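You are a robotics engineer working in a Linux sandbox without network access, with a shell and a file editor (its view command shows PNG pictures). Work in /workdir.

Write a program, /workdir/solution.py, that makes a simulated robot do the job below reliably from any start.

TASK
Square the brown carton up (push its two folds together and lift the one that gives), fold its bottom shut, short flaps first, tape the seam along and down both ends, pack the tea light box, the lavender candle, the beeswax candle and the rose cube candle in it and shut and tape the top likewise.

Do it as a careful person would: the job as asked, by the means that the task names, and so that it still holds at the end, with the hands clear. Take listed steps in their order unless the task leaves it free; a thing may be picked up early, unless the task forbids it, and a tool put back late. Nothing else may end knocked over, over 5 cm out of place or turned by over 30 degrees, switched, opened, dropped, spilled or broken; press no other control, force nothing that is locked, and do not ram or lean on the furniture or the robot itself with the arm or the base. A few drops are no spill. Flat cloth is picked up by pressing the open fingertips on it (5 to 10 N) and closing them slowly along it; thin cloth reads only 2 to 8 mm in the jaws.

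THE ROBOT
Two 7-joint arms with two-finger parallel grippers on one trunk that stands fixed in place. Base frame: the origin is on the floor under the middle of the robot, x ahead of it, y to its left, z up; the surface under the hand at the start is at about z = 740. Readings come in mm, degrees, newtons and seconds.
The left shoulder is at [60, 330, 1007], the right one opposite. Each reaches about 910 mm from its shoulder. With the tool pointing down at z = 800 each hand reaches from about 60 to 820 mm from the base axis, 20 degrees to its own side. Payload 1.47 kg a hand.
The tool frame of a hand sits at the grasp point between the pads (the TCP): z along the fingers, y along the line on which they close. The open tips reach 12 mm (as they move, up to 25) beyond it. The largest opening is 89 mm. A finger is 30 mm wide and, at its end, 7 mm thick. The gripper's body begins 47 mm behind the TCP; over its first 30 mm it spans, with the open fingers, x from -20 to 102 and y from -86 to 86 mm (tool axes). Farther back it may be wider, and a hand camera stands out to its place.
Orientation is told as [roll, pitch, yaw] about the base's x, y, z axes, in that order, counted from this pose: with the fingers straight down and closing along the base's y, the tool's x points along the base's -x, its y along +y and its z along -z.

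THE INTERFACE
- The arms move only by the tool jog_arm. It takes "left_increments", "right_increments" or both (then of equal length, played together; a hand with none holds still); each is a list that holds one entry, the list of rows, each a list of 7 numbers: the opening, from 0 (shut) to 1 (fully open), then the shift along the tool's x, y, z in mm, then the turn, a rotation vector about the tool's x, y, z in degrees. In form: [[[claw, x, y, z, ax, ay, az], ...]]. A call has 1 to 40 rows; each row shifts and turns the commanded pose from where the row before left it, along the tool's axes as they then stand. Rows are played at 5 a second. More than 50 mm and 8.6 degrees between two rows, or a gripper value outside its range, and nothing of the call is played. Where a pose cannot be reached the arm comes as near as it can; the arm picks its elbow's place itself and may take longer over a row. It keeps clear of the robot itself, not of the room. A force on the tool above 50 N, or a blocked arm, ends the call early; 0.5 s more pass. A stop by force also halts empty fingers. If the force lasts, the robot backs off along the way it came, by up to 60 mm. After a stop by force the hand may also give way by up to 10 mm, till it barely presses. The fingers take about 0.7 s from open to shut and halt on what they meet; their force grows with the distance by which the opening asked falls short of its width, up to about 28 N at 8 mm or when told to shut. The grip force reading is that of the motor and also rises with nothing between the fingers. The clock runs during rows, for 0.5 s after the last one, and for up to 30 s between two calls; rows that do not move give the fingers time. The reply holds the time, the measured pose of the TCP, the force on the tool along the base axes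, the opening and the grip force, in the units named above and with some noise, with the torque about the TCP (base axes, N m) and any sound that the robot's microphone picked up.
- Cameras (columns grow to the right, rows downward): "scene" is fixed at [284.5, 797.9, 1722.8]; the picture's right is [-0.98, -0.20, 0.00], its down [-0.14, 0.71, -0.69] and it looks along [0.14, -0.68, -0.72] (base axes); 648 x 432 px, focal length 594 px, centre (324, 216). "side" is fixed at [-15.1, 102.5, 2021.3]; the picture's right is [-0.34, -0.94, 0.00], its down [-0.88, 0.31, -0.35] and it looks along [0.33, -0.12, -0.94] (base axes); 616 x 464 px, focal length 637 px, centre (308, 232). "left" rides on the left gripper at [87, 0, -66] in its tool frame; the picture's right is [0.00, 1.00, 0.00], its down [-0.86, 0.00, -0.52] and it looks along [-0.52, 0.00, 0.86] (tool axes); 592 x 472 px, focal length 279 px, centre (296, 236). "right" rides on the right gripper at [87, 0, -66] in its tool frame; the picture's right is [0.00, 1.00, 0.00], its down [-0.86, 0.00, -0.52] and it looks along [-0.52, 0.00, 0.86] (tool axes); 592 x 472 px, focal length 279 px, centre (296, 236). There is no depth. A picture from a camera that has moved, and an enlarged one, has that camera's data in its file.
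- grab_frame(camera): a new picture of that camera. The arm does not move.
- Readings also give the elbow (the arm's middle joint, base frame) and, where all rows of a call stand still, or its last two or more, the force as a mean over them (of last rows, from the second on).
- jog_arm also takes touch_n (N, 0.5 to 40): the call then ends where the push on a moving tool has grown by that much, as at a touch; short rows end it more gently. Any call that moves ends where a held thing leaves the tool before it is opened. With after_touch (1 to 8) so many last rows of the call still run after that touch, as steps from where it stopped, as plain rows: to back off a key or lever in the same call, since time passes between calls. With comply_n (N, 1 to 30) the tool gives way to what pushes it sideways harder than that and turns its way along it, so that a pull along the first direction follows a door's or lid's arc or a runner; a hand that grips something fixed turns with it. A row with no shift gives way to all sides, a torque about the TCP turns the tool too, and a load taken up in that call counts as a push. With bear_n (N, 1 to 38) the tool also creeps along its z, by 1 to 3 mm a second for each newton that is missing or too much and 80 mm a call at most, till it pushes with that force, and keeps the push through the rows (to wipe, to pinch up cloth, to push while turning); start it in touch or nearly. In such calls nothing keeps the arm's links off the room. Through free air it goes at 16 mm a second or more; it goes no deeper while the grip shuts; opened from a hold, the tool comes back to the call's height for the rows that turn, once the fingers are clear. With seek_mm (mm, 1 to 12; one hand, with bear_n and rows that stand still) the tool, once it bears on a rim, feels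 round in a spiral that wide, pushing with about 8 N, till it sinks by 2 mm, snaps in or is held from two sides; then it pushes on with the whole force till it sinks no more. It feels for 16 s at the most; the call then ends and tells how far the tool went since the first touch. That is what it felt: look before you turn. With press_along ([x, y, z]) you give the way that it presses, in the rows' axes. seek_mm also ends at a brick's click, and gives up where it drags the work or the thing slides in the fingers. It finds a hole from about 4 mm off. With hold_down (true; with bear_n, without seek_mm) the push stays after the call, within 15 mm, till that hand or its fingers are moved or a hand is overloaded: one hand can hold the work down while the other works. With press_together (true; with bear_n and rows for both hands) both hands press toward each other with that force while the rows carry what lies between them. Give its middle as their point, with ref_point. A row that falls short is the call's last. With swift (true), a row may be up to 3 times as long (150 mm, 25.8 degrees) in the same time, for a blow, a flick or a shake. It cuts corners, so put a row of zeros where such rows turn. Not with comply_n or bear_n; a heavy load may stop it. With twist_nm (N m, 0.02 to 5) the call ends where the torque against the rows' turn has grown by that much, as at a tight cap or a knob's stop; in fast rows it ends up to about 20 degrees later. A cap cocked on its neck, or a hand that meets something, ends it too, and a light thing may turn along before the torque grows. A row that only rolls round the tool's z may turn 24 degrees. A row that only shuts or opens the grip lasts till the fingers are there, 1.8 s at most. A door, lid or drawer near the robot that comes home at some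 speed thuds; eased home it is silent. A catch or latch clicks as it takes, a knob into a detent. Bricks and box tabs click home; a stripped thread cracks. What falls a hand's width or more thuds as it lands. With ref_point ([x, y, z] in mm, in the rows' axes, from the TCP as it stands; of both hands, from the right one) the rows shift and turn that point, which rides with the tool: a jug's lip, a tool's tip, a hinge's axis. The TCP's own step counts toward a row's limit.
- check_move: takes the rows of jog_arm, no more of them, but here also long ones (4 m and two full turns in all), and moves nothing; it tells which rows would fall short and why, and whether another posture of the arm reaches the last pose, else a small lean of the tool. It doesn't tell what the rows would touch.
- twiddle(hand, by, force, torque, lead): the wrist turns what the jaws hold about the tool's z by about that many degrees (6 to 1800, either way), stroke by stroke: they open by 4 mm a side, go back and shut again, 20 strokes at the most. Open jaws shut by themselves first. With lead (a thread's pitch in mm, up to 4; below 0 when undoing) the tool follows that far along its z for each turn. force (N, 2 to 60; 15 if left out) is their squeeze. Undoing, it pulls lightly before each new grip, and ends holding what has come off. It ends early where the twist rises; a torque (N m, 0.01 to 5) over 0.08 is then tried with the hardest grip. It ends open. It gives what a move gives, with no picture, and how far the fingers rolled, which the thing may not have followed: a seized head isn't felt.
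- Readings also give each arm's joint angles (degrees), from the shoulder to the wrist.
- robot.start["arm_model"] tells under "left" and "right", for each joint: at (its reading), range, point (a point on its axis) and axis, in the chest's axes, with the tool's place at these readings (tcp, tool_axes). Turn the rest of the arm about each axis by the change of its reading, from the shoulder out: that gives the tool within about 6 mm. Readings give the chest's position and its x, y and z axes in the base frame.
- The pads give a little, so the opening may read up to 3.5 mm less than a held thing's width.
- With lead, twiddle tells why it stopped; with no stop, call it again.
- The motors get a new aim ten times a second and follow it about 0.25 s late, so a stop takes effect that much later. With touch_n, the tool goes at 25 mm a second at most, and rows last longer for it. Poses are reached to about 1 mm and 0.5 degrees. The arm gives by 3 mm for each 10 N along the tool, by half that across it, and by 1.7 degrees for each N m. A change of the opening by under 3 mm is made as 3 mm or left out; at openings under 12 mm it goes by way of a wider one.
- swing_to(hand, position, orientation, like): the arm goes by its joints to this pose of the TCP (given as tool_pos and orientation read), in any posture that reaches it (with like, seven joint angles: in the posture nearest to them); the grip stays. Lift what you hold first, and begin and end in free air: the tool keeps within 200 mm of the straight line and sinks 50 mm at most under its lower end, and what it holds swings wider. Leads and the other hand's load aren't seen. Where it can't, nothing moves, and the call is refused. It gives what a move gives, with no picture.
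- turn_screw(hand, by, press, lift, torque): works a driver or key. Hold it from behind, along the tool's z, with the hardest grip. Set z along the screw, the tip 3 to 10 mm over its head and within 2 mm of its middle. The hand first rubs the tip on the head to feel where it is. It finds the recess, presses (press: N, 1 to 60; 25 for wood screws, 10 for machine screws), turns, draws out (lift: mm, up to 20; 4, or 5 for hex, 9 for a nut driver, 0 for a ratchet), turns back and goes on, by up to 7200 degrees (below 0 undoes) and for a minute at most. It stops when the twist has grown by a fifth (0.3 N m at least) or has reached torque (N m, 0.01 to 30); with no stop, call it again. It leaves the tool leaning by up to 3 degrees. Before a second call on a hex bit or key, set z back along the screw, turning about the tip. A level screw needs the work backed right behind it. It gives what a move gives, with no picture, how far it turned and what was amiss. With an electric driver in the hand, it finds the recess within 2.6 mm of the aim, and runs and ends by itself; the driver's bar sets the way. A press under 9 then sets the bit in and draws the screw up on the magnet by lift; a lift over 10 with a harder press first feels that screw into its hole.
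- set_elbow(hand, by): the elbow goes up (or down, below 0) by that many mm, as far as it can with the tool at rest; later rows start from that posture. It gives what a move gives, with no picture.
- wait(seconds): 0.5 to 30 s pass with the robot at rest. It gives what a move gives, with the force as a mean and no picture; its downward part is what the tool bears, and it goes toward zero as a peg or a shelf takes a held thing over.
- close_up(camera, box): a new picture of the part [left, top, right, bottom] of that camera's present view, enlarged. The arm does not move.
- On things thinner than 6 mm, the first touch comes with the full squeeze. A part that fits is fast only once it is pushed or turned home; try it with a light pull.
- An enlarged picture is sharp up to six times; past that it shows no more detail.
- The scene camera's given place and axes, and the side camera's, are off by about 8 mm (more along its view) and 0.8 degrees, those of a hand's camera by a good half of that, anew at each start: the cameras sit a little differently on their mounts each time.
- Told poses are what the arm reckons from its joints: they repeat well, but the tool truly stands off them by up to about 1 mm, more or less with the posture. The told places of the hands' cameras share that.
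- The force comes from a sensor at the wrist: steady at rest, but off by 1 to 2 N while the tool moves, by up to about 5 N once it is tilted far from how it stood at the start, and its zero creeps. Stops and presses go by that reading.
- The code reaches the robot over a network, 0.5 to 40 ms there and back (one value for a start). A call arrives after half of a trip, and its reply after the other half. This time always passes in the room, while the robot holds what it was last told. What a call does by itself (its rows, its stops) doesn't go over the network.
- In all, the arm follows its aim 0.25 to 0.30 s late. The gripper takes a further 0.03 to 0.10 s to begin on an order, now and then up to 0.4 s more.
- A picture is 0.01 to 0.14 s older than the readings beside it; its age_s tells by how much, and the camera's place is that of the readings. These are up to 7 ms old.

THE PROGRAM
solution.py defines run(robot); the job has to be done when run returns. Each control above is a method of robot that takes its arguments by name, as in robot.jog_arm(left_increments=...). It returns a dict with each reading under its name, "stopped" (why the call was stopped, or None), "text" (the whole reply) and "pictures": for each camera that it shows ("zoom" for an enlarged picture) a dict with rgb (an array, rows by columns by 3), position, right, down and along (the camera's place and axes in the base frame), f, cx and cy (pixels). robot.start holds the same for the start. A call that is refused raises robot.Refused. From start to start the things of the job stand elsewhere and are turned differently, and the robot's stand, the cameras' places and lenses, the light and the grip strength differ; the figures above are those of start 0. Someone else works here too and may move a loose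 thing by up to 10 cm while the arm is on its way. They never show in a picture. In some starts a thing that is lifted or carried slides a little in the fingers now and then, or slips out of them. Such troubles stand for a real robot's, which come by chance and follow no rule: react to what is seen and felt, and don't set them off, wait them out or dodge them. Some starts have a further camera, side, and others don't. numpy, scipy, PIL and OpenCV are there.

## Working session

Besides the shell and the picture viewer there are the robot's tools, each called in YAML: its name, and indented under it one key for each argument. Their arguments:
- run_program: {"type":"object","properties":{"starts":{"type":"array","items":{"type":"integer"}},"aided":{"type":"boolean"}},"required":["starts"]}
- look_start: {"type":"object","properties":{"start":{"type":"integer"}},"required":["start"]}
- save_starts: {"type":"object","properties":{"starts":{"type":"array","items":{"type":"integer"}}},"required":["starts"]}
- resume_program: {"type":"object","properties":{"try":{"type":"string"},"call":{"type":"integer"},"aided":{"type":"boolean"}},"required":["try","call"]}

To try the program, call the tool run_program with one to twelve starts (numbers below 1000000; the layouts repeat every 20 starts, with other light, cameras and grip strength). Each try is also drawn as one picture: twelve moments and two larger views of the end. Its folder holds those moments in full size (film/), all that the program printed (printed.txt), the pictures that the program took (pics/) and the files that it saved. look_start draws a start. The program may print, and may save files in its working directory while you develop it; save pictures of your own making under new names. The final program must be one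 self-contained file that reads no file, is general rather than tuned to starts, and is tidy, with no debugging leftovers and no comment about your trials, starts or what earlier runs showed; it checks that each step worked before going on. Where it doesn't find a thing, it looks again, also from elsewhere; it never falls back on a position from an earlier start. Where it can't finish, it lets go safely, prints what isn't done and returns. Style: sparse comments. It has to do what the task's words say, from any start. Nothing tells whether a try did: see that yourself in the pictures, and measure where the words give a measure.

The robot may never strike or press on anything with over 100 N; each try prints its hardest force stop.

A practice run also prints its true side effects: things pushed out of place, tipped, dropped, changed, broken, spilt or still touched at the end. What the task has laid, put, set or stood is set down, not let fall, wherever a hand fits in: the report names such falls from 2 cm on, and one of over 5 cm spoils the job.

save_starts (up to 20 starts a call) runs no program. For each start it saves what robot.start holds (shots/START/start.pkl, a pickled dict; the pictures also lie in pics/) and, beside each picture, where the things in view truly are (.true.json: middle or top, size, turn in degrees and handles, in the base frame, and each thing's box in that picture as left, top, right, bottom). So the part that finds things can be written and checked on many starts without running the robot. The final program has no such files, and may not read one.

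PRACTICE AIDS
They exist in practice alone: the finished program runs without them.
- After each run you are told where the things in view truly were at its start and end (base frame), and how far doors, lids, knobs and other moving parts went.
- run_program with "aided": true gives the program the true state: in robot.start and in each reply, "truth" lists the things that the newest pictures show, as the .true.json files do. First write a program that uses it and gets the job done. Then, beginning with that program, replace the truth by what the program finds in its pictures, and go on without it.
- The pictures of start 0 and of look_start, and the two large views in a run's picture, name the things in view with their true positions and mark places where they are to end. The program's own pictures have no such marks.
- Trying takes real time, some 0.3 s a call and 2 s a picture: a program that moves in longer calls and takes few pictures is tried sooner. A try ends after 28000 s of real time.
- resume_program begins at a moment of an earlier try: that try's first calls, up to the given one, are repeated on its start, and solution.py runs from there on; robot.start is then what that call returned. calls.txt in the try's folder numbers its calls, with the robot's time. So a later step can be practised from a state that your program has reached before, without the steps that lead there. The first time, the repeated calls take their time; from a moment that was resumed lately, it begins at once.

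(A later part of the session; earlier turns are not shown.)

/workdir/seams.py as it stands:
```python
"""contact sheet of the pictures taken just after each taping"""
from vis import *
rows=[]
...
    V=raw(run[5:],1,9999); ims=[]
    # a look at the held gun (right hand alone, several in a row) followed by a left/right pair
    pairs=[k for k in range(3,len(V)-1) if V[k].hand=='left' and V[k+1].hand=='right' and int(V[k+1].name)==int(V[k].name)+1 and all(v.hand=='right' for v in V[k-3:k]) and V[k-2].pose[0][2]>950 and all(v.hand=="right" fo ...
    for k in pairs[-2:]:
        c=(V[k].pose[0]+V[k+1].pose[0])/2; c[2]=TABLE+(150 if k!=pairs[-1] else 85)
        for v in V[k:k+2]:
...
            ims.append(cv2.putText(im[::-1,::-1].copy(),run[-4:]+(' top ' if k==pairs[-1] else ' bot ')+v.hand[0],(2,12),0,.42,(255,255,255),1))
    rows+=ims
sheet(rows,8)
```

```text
truly, at the end (base frame, mm): brown carton middle [548.0, -102.0, 792.0], turned -70.0 degrees; tea light box middle [515.0, -188.0, 765.0], turned -160.0 degrees; brown carton inside top [485.0, -125.0, 748.0], turned -70.0 degrees; lavender candle middle [514.0, -112.0, 763.0], turned 82.0 degrees; beeswax candle middle [456.0, -139.0, 761.0], turned 97.0 degrees; rose cube candle middle [461.0, -68.0, 765.0], turned 21.0 degrees; brown carton right top flap middle [506.0, -185.0, 838.0], turned to 92.2 degrees (shut 90.0, open 0.0); brown carton right wall middle [517.0, -217.0, 792.0], turned to 89.4 degrees (shut 90.0, open 0.0); brown carton back top flap middle [454.0, -137.0, 843.0], turned to 90.5 degrees (shut 90.0, open 0.0); brown carton front top flap middle [517.0, -114.0, 843.0], turned to 90.5 degrees (shut 90.0, open 0.0); brown carton back wall middle [422.0, -148.0, 792.0], turned to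 90.6 degrees (shut 90.0, open 0.0); brown carton left top flap middle [464.0, -65.0, 838.0], turned to 91.9 degrees (shut 90.0, open 0.0); red tape gun middle [477.0, -538.0, 769.0], turned -6.0 degrees; brown carton back bottom flap middle [454.0, -137.0, 742.0], turned to 90.0 degrees (shut 90.0, open 0.0); brown carton front bottom flap middle [517.0, -114.0, 742.0], turned to 90.0 degrees (shut 90.0, open 0.0); brown carton left wall middle [453.0, -34.0, 792.0], turned to 89.4 degrees (shut 90.0, open 0.0)
truly, parts that move: brown carton back bottom flap turns from 90 (shut) to 0 (open) degrees: 0 at the start, 0 to 90.4 on the way, 90 at the end; brown carton right bottom flap turns from 90 (shut) to 0 (open) degrees: -0 at the start, -0 to 149.8 on the way, 89.7 at the end; brown carton front bottom flap turns from 90 (shut) to 0 (open) degrees: 0 at the start, 0 to 90.4 on the way, 90 at the end; brown carton left bottom flap turns from 90 (shut) to 0 (open) degrees: 0 at the start, 0 to 150.1 on the way, 89.7 at the end; brown carton back wall turns from 90 (shut) to 0 (open) degrees: 178 at the start, 46.2 to 178 on the way, 90.6 at the end; brown carton right wall turns from 90 (shut) to 0 (open) degrees: 2 at the start, 2 to 133.8 on the way, 89.4 at the end; brown carton left wall turns from 90 (shut) to 0 (open) degrees: 2 at the start, 2 to 133.8 on the way, 89.4 at the end; brown carton back top flap turns from 90 (shut) to 0 (open) degrees: 0 at the start, -131.5 to 90.6 on the way, 90.5 at the end
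The carton is packed and taped.

start 6006: the program ran to its end; ended at 1143 s after 582 calls; force stops 0; side effects: none; picture: runs/080_start6006/film.png
truly, at the start (base frame, mm): brown carton middle [330.0, -114.0, 742.0], turned -85.0 degrees; tea light box middle [443.0, 47.0, 758.0], turned -167.0 degrees; brown carton inside top [285.0, -118.0, 808.0], turned -85.0 degrees; lavender candle middle [270.0, 39.0, 760.0], turned 175.0 degrees; beeswax candle middle [555.0, 98.0, 757.0], turned 172.0 degrees; rose cube candle middle [506.0, -78.0, 758.0], turned 165.0 degrees; brown carton back top flap middle [424.0, -237.0, 750.0], turned to 0.0 degrees (shut 90.0, open 0.0); brown carton back wall middle [340.0, -243.0, 750.0], turned to 178.0 degrees (shut 90.0, open 0.0); brown carton right top flap middle [422.0, -267.0, 744.0], turned to -0.0 degrees (shut 90.0, open 0.0); brown carton right wall middle [342.0, -274.0, 744.0], turned to 2.0 degrees (shut 90.0, open 0.0); brown carton front top flap middle [413.0, -107.0, 742.0], turned to 0.0 degrees (shut 90.0, open 0.0); brown carton left top flap middle [407.0, -78.0, 748.0], turned to 0.0 degrees (shut 90.0, open 0.0); brown carton left wall middle [327.0, -84.0, 748.0], turned to 2.0 degrees (shut 90.0, open 0.0); brown carton back bottom flap middle [256.0, -250.0, 750.0], turned to 0.0 degrees (shut 90.0, open 0.0); brown carton right bottom flap middle [263.0, -280.0, 744.0], turned to -0.0 degrees (shut 90.0, open 0.0); brown carton front bottom flap middle [246.0, -121.0, 742.0], turned to 0.0 degrees (shut 90.0, open 0.0)
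truly, at the end (base frame, mm): brown carton middle [530.0, -134.0, 792.0], turned -70.0 degrees; tea light box middle [452.0, -90.0, 765.0], turned -160.0 degrees; brown carton inside top [467.0, -157.0, 748.0], turned -70.0 degrees; lavender candle middle [496.0, -148.0, 763.0], turned -166.0 degrees; beeswax candle middle [435.0, -165.0, 761.0], turned -167.0 degrees; rose cube candle middle [481.0, -219.0, 765.0], turned -160.0 degrees; brown carton right top flap middle [488.0, -218.0, 839.0], turned to 90.3 degrees (shut 90.0, open 0.0); brown carton back top flap middle [436.0, -170.0, 843.0], turned to 90.4 degrees (shut 90.0, open 0.0); brown carton right wall middle [500.0, -249.0, 792.0], turned to 88.9 degrees (shut 90.0, open 0.0); brown carton front top flap middle [499.0, -145.0, 843.0], turned to 90.4 degrees (shut 90.0, open 0.0); brown carton back wall middle [405.0, -181.0, 792.0], turned to 91.1 degrees (shut 90.0, open 0.0); red tape gun middle [406.0, -475.0, 769.0], turned 0.0 degrees; brown carton left top flap middle [446.0, -98.0, 839.0], turned to 90.4 degrees (shut 90.0, open 0.0); brown carton back bottom flap middle [436.0, -170.0, 742.0], turned to 90.0 degrees (shut 90.0, open 0.0); brown carton front bottom flap middle [499.0, -145.0, 742.0], turned to 90.0 degrees (shut 90.0, open 0.0); room door lever middle [813.0, 362.0, 1021.0], turned to -0.0 degrees (shut 0.0, open 40.0)
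truly, parts that move: brown carton back top flap turns from 90 (shut) to 0 (open) degrees: 0 at the start, -132.5 to 90.4 on the way, 90.4 at the end; brown carton back wall turns from 90 (shut) to 0 (open) degrees: 178 at the start, 46.6 to 178 on the way, 91.1 at the end; brown carton right top flap turns from 90 (shut) to 0 (open) degrees: -0 at the start, -0 to 146.4 on the way, 90.3 at the end; brown carton right wall turns from 90 (shut) to 0 (open) degrees: 2 at the start, 2 to 133.4 on the way, 88.9 at the end; brown carton front top flap turns from 90 (shut) to 0 (open) degrees: 0 at the start, -123.5 to 90.4 on the way, 90.4 at the end; brown carton left top flap turns from 90 (shut) to 0 (open) degrees: 0 at the start, 0 to 146.5 on the way, 90.4 at the end; brown carton left wall turns from 90 (shut) to 0 (open) degrees: 2 at the start, 2 to 133.4 on the way, 88.9 at the end; brown carton back bottom flap turns from 90 (shut) to 0 (open) degrees: 0 at the start, 0 to 90.4 on the way, 90 at the end
The carton is packed and taped.

start 6007: the program ran to its end; ended at 1043 s after 532 calls; force stops 0; side effects: none; picture: runs/080_start6007/film.png
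truly, at the start (base frame, mm): brown carton middle [519.0, -118.0, 742.0], turned -94.0 degrees; tea light box middle [626.0, 74.0, 758.0], turned 121.0 degrees; brown carton inside top [475.0, -115.0, 808.0], turned -94.0 degrees; lavender candle middle [454.0, 106.0, 760.0], turned -95.0 degrees; beeswax candle middle [763.0, 72.0, 757.0], turned -5.0 degrees; rose cube candle middle [744.0, -42.0, 758.0], turned -69.0 degrees; brown carton back bottom flap middle [426.0, -241.0, 750.0], turned to 0.0 degrees (shut 90.0, open 0.0); brown carton right bottom flap middle [427.0, -271.0, 744.0], turned to -0.0 degrees (shut 90.0, open 0.0); brown carton back wall middle [509.0, -248.0, 750.0], turned to 178.0 degrees (shut 90.0, open 0.0); brown carton front bottom flap middle [436.0, -112.0, 742.0], turned to 0.0 degrees (shut 90.0, open 0.0); brown carton left bottom flap middle [442.0, -82.0, 748.0], turned to 0.0 degrees (shut 90.0, open 0.0); brown carton right wall middle [507.0, -278.0, 744.0], turned to 2.0 degrees (shut 90.0, open 0.0); brown carton left wall middle [522.0, -88.0, 748.0], turned to 2.0 degrees (shut 90.0, open 0.0); brown carton back top flap middle [593.0, -254.0, 750.0], turned to 0.0 degrees (shut 90.0, open 0.0); brown carton right top flap middle [587.0, -284.0, 744.0], turned to -0.0 degrees (shut 90.0, open 0.0); brown carton front top flap middle [603.0, -125.0, 742.0], turned to 0.0 degrees (shut 90.0, open 0.0)
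truly, at the end (base frame, mm): brown carton middle [548.0, -106.0, 792.0], turned -70.0 degrees; tea light box middle [470.0, -63.0, 765.0], turned -160.0 degrees; brown carton inside top [485.0, -128.0, 748.0], turned -70.0 degrees; lavender candle middle [515.0, -120.0, 763.0], turned -77.0 degrees; beeswax candle middle [453.0, -136.0, 761.0], turned 18.0 degrees; rose cube candle middle [500.0, -191.0, 765.0], turned -70.0 degrees; brown carton right top flap middle [507.0, -189.0, 839.0], turned to 90.9 degrees (shut 90.0, open 0.0); brown carton back top flap middle [454.0, -142.0, 843.0], turned to 90.4 degrees (shut 90.0, open 0.0); brown carton right wall middle [518.0, -220.0, 792.0], turned to 89.0 degrees (shut 90.0, open 0.0); brown carton front top flap middle [516.0, -117.0, 843.0], turned to 90.4 degrees (shut 90.0, open 0.0); brown carton back wall middle [423.0, -153.0, 792.0], turned to 91.0 degrees (shut 90.0, open 0.0); red tape gun middle [586.0, -441.0, 769.0], turned 0.0 degrees; brown carton left top flap middle [464.0, -69.0, 838.0], turned to 91.2 degrees (shut 90.0, open 0.0); brown carton back bottom flap middle [454.0, -142.0, 742.0], turned to 90.0 degrees (shut 90.0, open 0.0); brown carton front bottom flap middle [516.0, -117.0, 742.0], turned to 90.0 degrees (shut 90.0, open 0.0); yellow wax sponge middle [460.0, -561.0, 747.0], turned 0.0 degrees
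truly, parts that move: brown carton back bottom flap turns from 90 (shut) to 0 (open) degrees: 0 at the start, 0 to 90.4 on the way, 90 at the end; brown carton right bottom flap turns from 90 (shut) to 0 (open) degrees: -0 at the start, -0 to 148.7 on the way, 89.7 at the end; brown carton back wall turns from 90 (shut) to 0 (open) degrees: 178 at the start, 45.7 to 178 on the way, 91 at the end; brown carton front bottom flap turns from 90 (shut) to 0 (open) degrees: 0 at the start, 0 to 90.4 on the way, 90 at the end; brown carton left bottom flap turns from 90 (shut) to 0 (open) degrees: 0 at the start, 0 to 148.8 on the way, 89.7 at the end; brown carton right wall turns from 90 (shut) to 0 (open) degrees: 2 at the start, 2 to 134.3 on the way, 89 at the end; brown carton left wall turns from 90 (shut) to 0 (open) degrees: 2 at the start, 2 to 134.3 on the way, 89 at the end; brown carton back top flap turns from 90 (shut) to 0 (open) degrees: 0 at the start, -131.7 to 90.5 on the way, 90.4 at the end
Trouble: out of the arms' reach
The carton is packed and taped.

start 6008: the program ran to its end; ended at 1075 s after 532 calls; force stops 0; side effects: none; picture: runs/080_start6008/film.png
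truly, at the start (base frame, mm): brown carton middle [420.0, -135.0, 742.0], turned -90.0 degrees; tea light box middle [599.0, -99.0, 758.0], turned 16.0 degrees; brown carton inside top [375.0, -135.0, 808.0], turned -90.0 degrees; lavender candle middle [303.0, 41.0, 760.0], turned 29.0 degrees; beeswax candle middle [561.0, 98.0, 757.0], turned 33.0 degrees; rose cube candle middle [458.0, 12.0, 758.0], turned 17.0 degrees; brown carton back wall middle [420.0, -265.0, 750.0], turned to 178.0 degrees (shut 90.0, open 0.0); brown carton right wall middle [420.0, -295.0, 744.0], turned to 2.0 degrees (shut 90.0, open 0.0); brown carton back bottom flap middle [336.0, -265.0, 750.0], turned to 0.0 degrees (shut 90.0, open 0.0); brown carton back top flap middle [504.0, -265.0, 750.0], turned to 0.0 degrees (shut 90.0, open 0.0); brown carton right bottom flap middle [340.0, -295.0, 744.0], turned to -0.0 degrees (shut 90.0, open 0.0); brown carton right top flap middle [500.0, -295.0, 744.0], turned to -0.0 degrees (shut 90.0, open 0.0); brown carton left wall middle [420.0, -105.0, 748.0], turned to 2.0 degrees (shut 90.0, open 0.0); brown carton left top flap middle [500.0, -105.0, 748.0], turned to 0.0 degrees (shut 90.0, open 0.0); red tape gun middle [454.0, -474.0, 769.0], turned 0.0 degrees; brown carton front bottom flap middle [336.0, -135.0, 742.0], turned to 0.0 degrees (shut 90.0, open 0.0)
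truly, at the end (base frame, mm): brown carton middle [541.0, -123.0, 792.0], turned -71.0 degrees; tea light box middle [508.0, -204.0, 765.0], turned 17.0 degrees; brown carton inside top [478.0, -144.0, 748.0], turned -71.0 degrees; lavender candle middle [507.0, -131.0, 763.0], turned 47.0 degrees; beeswax candle middle [445.0, -159.0, 761.0], turned 48.0 degrees; rose cube candle middle [455.0, -88.0, 765.0], turned 108.0 degrees; brown carton right top flap middle [498.0, -205.0, 839.0], turned to 90.0 degrees (shut 90.0, open 0.0); brown carton back top flap middle [446.0, -156.0, 843.0], turned to 90.3 degrees (shut 90.0, open 0.0); brown carton right wall middle [509.0, -237.0, 792.0], turned to 89.6 degrees (shut 90.0, open 0.0); brown carton front top flap middle [509.0, -134.0, 843.0], turned to 90.4 degrees (shut 90.0, open 0.0); brown carton back wall middle [415.0, -167.0, 792.0], turned to 90.4 degrees (shut 90.0, open 0.0); red tape gun middle [454.0, -473.0, 769.0], turned -1.0 degrees; brown carton left top flap middle [457.0, -85.0, 839.0], turned to 90.0 degrees (shut 90.0, open 0.0); brown carton back bottom flap middle [446.0, -156.0, 742.0], turned to 90.0 degrees (shut 90.0, open 0.0); brown carton front bottom flap middle [509.0, -134.0, 742.0], turned to 90.0 degrees (shut 90.0, open 0.0); brown carton left wall middle [446.0, -53.0, 792.0], turned to 89.6 degrees (shut 90.0, open 0.0)
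truly, parts that move: brown carton back wall turns from 90 (shut) to 0 (open) degrees: 178 at the start, 46.5 to 178 on the way, 90.4 at the end; brown carton right wall turns from 90 (shut) to 0 (open) degrees: 2 at the start, 2 to 133.5 on the way, 89.6 at the end; brown carton back bottom flap turns from 90 (shut) to 0 (open) degrees: 0 at the start, 0 to 90.4 on the way, 90 at the end; brown carton back top flap turns from 90 (shut) to 0 (open) degrees: 0 at the start, -132.9 to 90.4 on the way, 90.3 at the end; brown carton right bottom flap turns from 90 (shut) to 0 (open) degrees: -0 at the start, -0 to 149.3 on the way, 89.7 at the end; brown carton right top flap turns from 90 (shut) to 0 (open) degrees: -0 at the start, -0 to 146.7 on the way, 90 at the end; brown carton left wall turns from 90 (shut) to 0 (open) degrees: 2 at the start, 2 to 133.5 on the way, 89.6 at the end; brown carton left top flap turns from 90 (shut) to 0 (open) degrees: 0 at the start, -0.8 to 146.5 on the way, 90 at the end
The carton is packed and taped.

start 6009: the program ran to its end; ended at 1133 s after 587 calls; force stops 0; side effects: none; picture: runs/080_start6009/film.png
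truly, at the start (base frame, mm): brown carton middle [490.0, -67.0, 742.0], turned -82.0 degrees; tea light box middle [446.0, 109.0, 758.0], turned -87.0 degrees; brown carton inside top [446.0, -73.0, 808.0], turned -82.0 degrees; lavender candle middle [632.0, -34.0, 760.0], turned -123.0 degrees; beeswax candle middle [361.0, 113.0, 757.0], turned -91.0 degrees; rose cube candle middle [675.0, 54.0, 758.0], turned -171.0 degrees; brown carton right wall middle [513.0, -226.0, 744.0], turned to 2.0 degrees (shut 90.0, open 0.0); brown carton back wall middle [509.0, -196.0, 750.0], turned to 178.0 degrees (shut 90.0, open 0.0); brown carton right top flap middle [592.0, -214.0, 744.0], turned to -0.0 degrees (shut 90.0, open 0.0); brown carton back top flap middle [592.0, -184.0, 750.0], turned to 0.0 degrees (shut 90.0, open 0.0); brown carton right bottom flap middle [434.0, -237.0, 744.0], turned to -0.0 degrees (shut 90.0, open 0.0); brown carton back bottom flap middle [426.0, -207.0, 750.0], turned to 0.0 degrees (shut 90.0, open 0.0); red tape gun middle [479.0, -436.0, 769.0], turned -6.0 degrees; brown carton front top flap middle [573.0, -55.0, 742.0], turned to 0.0 degrees (shut 90.0, open 0.0); brown carton left wall middle [486.0, -37.0, 748.0], turned to 2.0 degrees (shut 90.0, open 0.0); brown carton left top flap middle [565.0, -26.0, 748.0], turned to 0.0 degrees (shut 90.0, open 0.0)
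truly, at the end (base frame, mm): brown carton middle [530.0, -133.0, 792.0], turned -70.0 degrees; tea light box middle [450.0, -88.0, 765.0], turned -161.0 degrees; brown carton inside top [467.0, -155.0, 748.0], turned -70.0 degrees; lavender candle middle [495.0, -149.0, 763.0], turned -104.0 degrees; beeswax candle middle [436.0, -162.0, 761.0], turned -69.0 degrees; rose cube candle middle [483.0, -217.0, 765.0], turned -160.0 degrees; brown carton right top flap middle [488.0, -216.0, 839.0], turned to 91.0 degrees (shut 90.0, open 0.0); brown carton back top flap middle [436.0, -169.0, 843.0], turned to 90.4 degrees (shut 90.0, open 0.0); brown carton right wall middle [499.0, -248.0, 792.0], turned to 88.9 degrees (shut 90.0, open 0.0); brown carton front top flap middle [498.0, -144.0, 843.0], turned to 90.4 degrees (shut 90.0, open 0.0); red tape gun middle [478.0, -435.0, 769.0], turned -7.0 degrees; brown carton back wall middle [404.0, -180.0, 792.0], turned to 91.1 degrees (shut 90.0, open 0.0); brown carton left top flap middle [446.0, -96.0, 839.0], turned to 90.7 degrees (shut 90.0, open 0.0); brown carton back bottom flap middle [436.0, -169.0, 742.0], turned to 90.0 degrees (shut 90.0, open 0.0); brown carton front bottom flap middle [498.0, -144.0, 742.0], turned to 90.0 degrees (shut 90.0, open 0.0); brown carton left wall middle [434.0, -65.0, 792.0], turned to 88.9 degrees (shut 90.0, open 0.0)
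truly, parts that move: brown carton right wall turns from 90 (shut) to 0 (open) degrees: 2 at the start, 2 to 133.7 on the way, 88.9 at the end; brown carton back wall turns from 90 (shut) to 0 (open) degrees: 178 at the start, 46.3 to 178 on the way, 91.1 at the end; brown carton right top flap turns from 90 (shut) to 0 (open) degrees: -0 at the start, -1.5 to 146.5 on the way, 91 at the end; brown carton back top flap turns from 90 (shut) to 0 (open) degrees: 0 at the start, -132.6 to 90.5 on the way, 90.4 at the end; brown carton right bottom flap turns from 90 (shut) to 0 (open) degrees: -0 at the start, -0 to 150.2 on the way, 89.7 at the end; brown carton back bottom flap turns from 90 (shut) to 0 (open) degrees: 0 at the start, 0 to 90.5 on the way, 90 at the end; brown carton front top flap turns from 90 (shut) to 0 (open) degrees: 0 at the start, -123.3 to 90.4 on the way, 90.4 at the end; brown carton left wall turns from 90 (shut) to 0 (open) degrees: 2 at the start, 2 to 133.7 on the way, 88.9 at the end
The carton is packed and taped.
```

```bash
cd /workdir && python3 seams.py 080 && cmp solution.py old/final_079.py && echo same && ls runs | tail -12 && wc solution.py && grep -n -i -E "truth|pickle|open\(|note\(|imwrite|\.save\(" solution.py
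```

```text
same
079_start5018
079_start5019
080_start6000
080_start6001
080_start6002
080_start6003
080_start6004
080_start6005
080_start6006
080_start6007
080_start6008
080_start6009
 2042 11566 96781 solution.py
```

View /workdir/v/m.png

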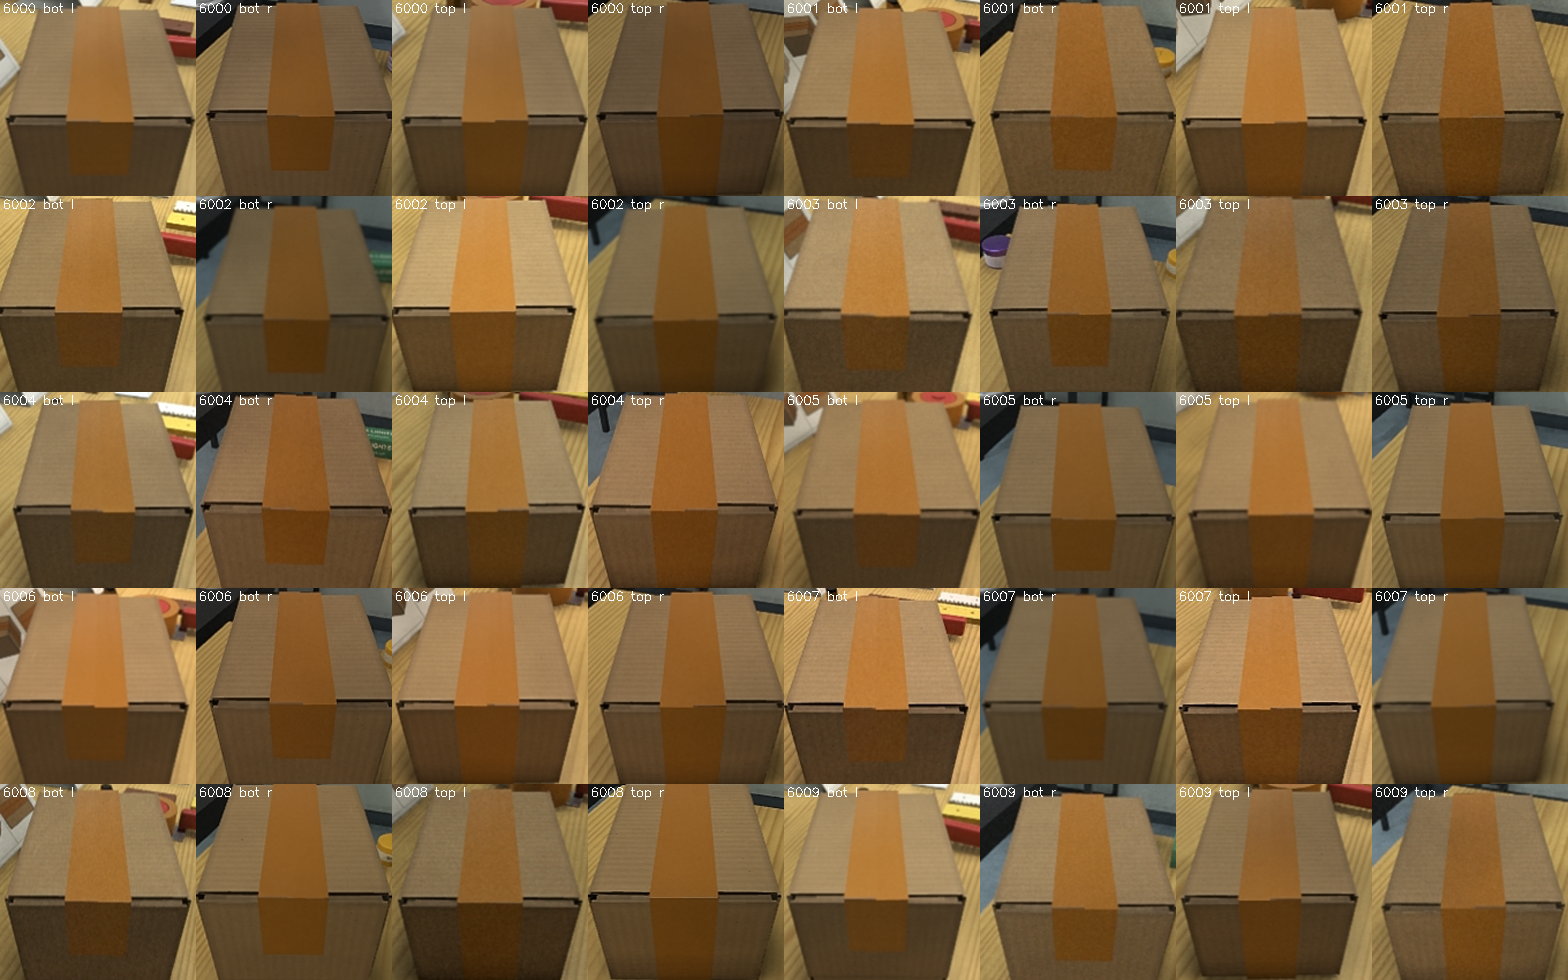

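```bash
cd /workdir && ls -la v/m.png && cat seams.py && for d in runs/080_*; do echo "== $d"; tail -n 6 $d/printed.txt; done; ls runs/080_start6000
```

```text
-rw-r--r-- 1 agent agent 1733571 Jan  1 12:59 v/m.png
"""contact sheet of the pictures taken just after each taping"""
from vis import *
rows=[]
for run in sorted(glob.glob(f'runs/{sys.argv[1]}*')):
    V=raw(run[5:],1,9999); ims=[]
    # a look at the held gun (right hand alone, several in a row) followed by a left/right pair
    pairs=[k for k in range(3,len(V)-1) if V[k].hand=='left' and V[k+1].hand=='right' and int(V[k+1].name)==int(V[k].name)+1 and all(v.hand=='right' for v in V[k-3:k]) and V[k-2].pose[0][2]>950 and all(v.hand=="right" for v in V[k-3:k]) and abs(V[k-3].pose[1][2,2])<.75]
    for k in pairs[-2:]:
        c=(V[k].pose[0]+V[k+1].pose[0])/2; c[2]=TABLE+(150 if k!=pairs[-1] else 85)
        for v in V[k:k+2]:
            u=v.project(c[None])[0]; im=cv2.resize(cv2.getRectSubPix(v.rgb,(170,170),(float(u[0]),float(u[1])-28)),(196,196),interpolation=cv2.INTER_CUBIC)
            ims.append(cv2.putText(im[::-1,::-1].copy(),run[-4:]+(' top ' if k==pairs[-1] else ' bot ')+v.hand[0],(2,12),0,.42,(255,255,255),1))
    rows+=ims
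sheet(rows,8)
== runs/080_start6000
The carton is packed and taped.
== runs/080_start6001
Trouble: the rose has slipped out of the fingers
Trouble: the rose is not between the fingers
The carton is packed and taped.
== runs/080_start6002
The carton is packed and taped.
== runs/080_start6003
Trouble: the tea is not between the fingers
The carton is packed and taped.
== runs/080_start6004
The carton is packed and taped.
== runs/080_start6005
The carton is packed and taped.
== runs/080_start6006
The carton is packed and taped.
== runs/080_start6007
Trouble: out of the arms' reach
The carton is packed and taped.
== runs/080_start6008
The carton is packed and taped.
== runs/080_start6009
The carton is packed and taped.
calls.txt
film
film.png
pics
printed.txt
solution.py
```

View /workdir/runs/080_start6001/film.png

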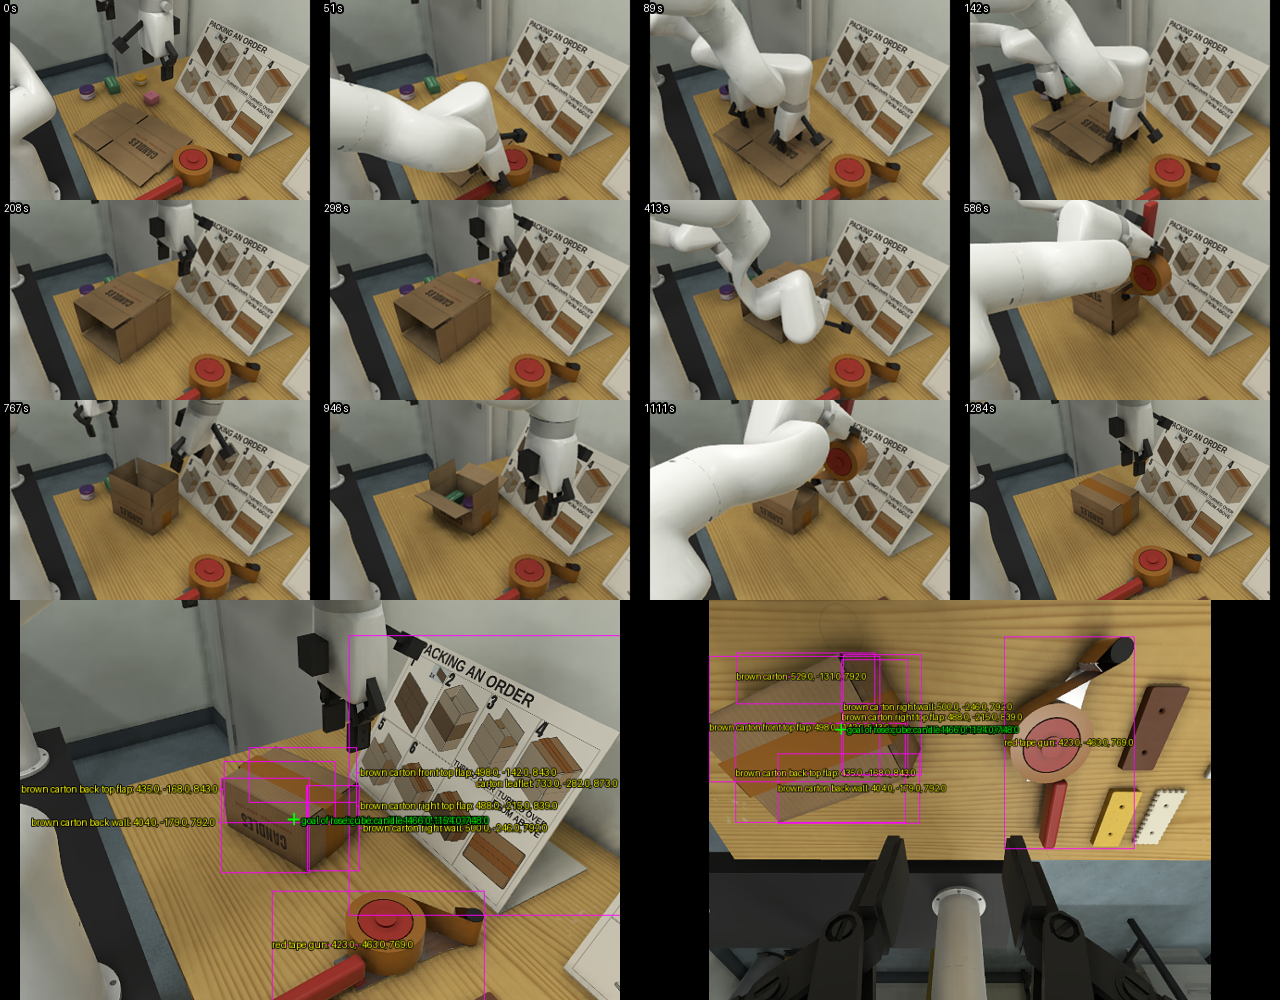

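```bash
cd /workdir && for d in runs/079_* runs/080_*; do cmp -s solution.py $d/solution.py && echo "$d same" || echo "$d DIFFERS"; done; grep -h Trouble runs/079_*/printed.txt runs/080_*/printed.txt | sort | uniq -c; grep -n "print(" solution.py; python3 -m py_compile solution.py && echo compiles
```

```text
runs/079_start5010 same
runs/079_start5011 same
runs/079_start5012 same
runs/079_start5013 same
runs/079_start5014 same
runs/079_start5015 same
runs/079_start5016 same
runs/079_start5017 same
runs/079_start5018 same
runs/079_start5019 same
runs/080_start6000 same
runs/080_start6001 same
runs/080_start6002 same
runs/080_start6003 same
runs/080_start6004 same
runs/080_start6005 same
runs/080_start6006 same
runs/080_start6007 same
runs/080_start6008 same
runs/080_start6009 same
      2 Trouble: out of the arms' reach
      2 Trouble: the rose has slipped out of the fingers
      1 Trouble: the rose is not between the fingers
      1 Trouble: the tea has slipped out of the fingers
      2 Trouble: the tea is not between the fingers
1341:                print("Trouble:", trouble)
1350:                print("Trouble:", trouble)
1958:                print("Trouble:", trouble)
2040:            print("Not done:", "; ".join(name for name, _ in steps[k:]))
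2042:    print("The carton is packed and taped.")
compiles
```

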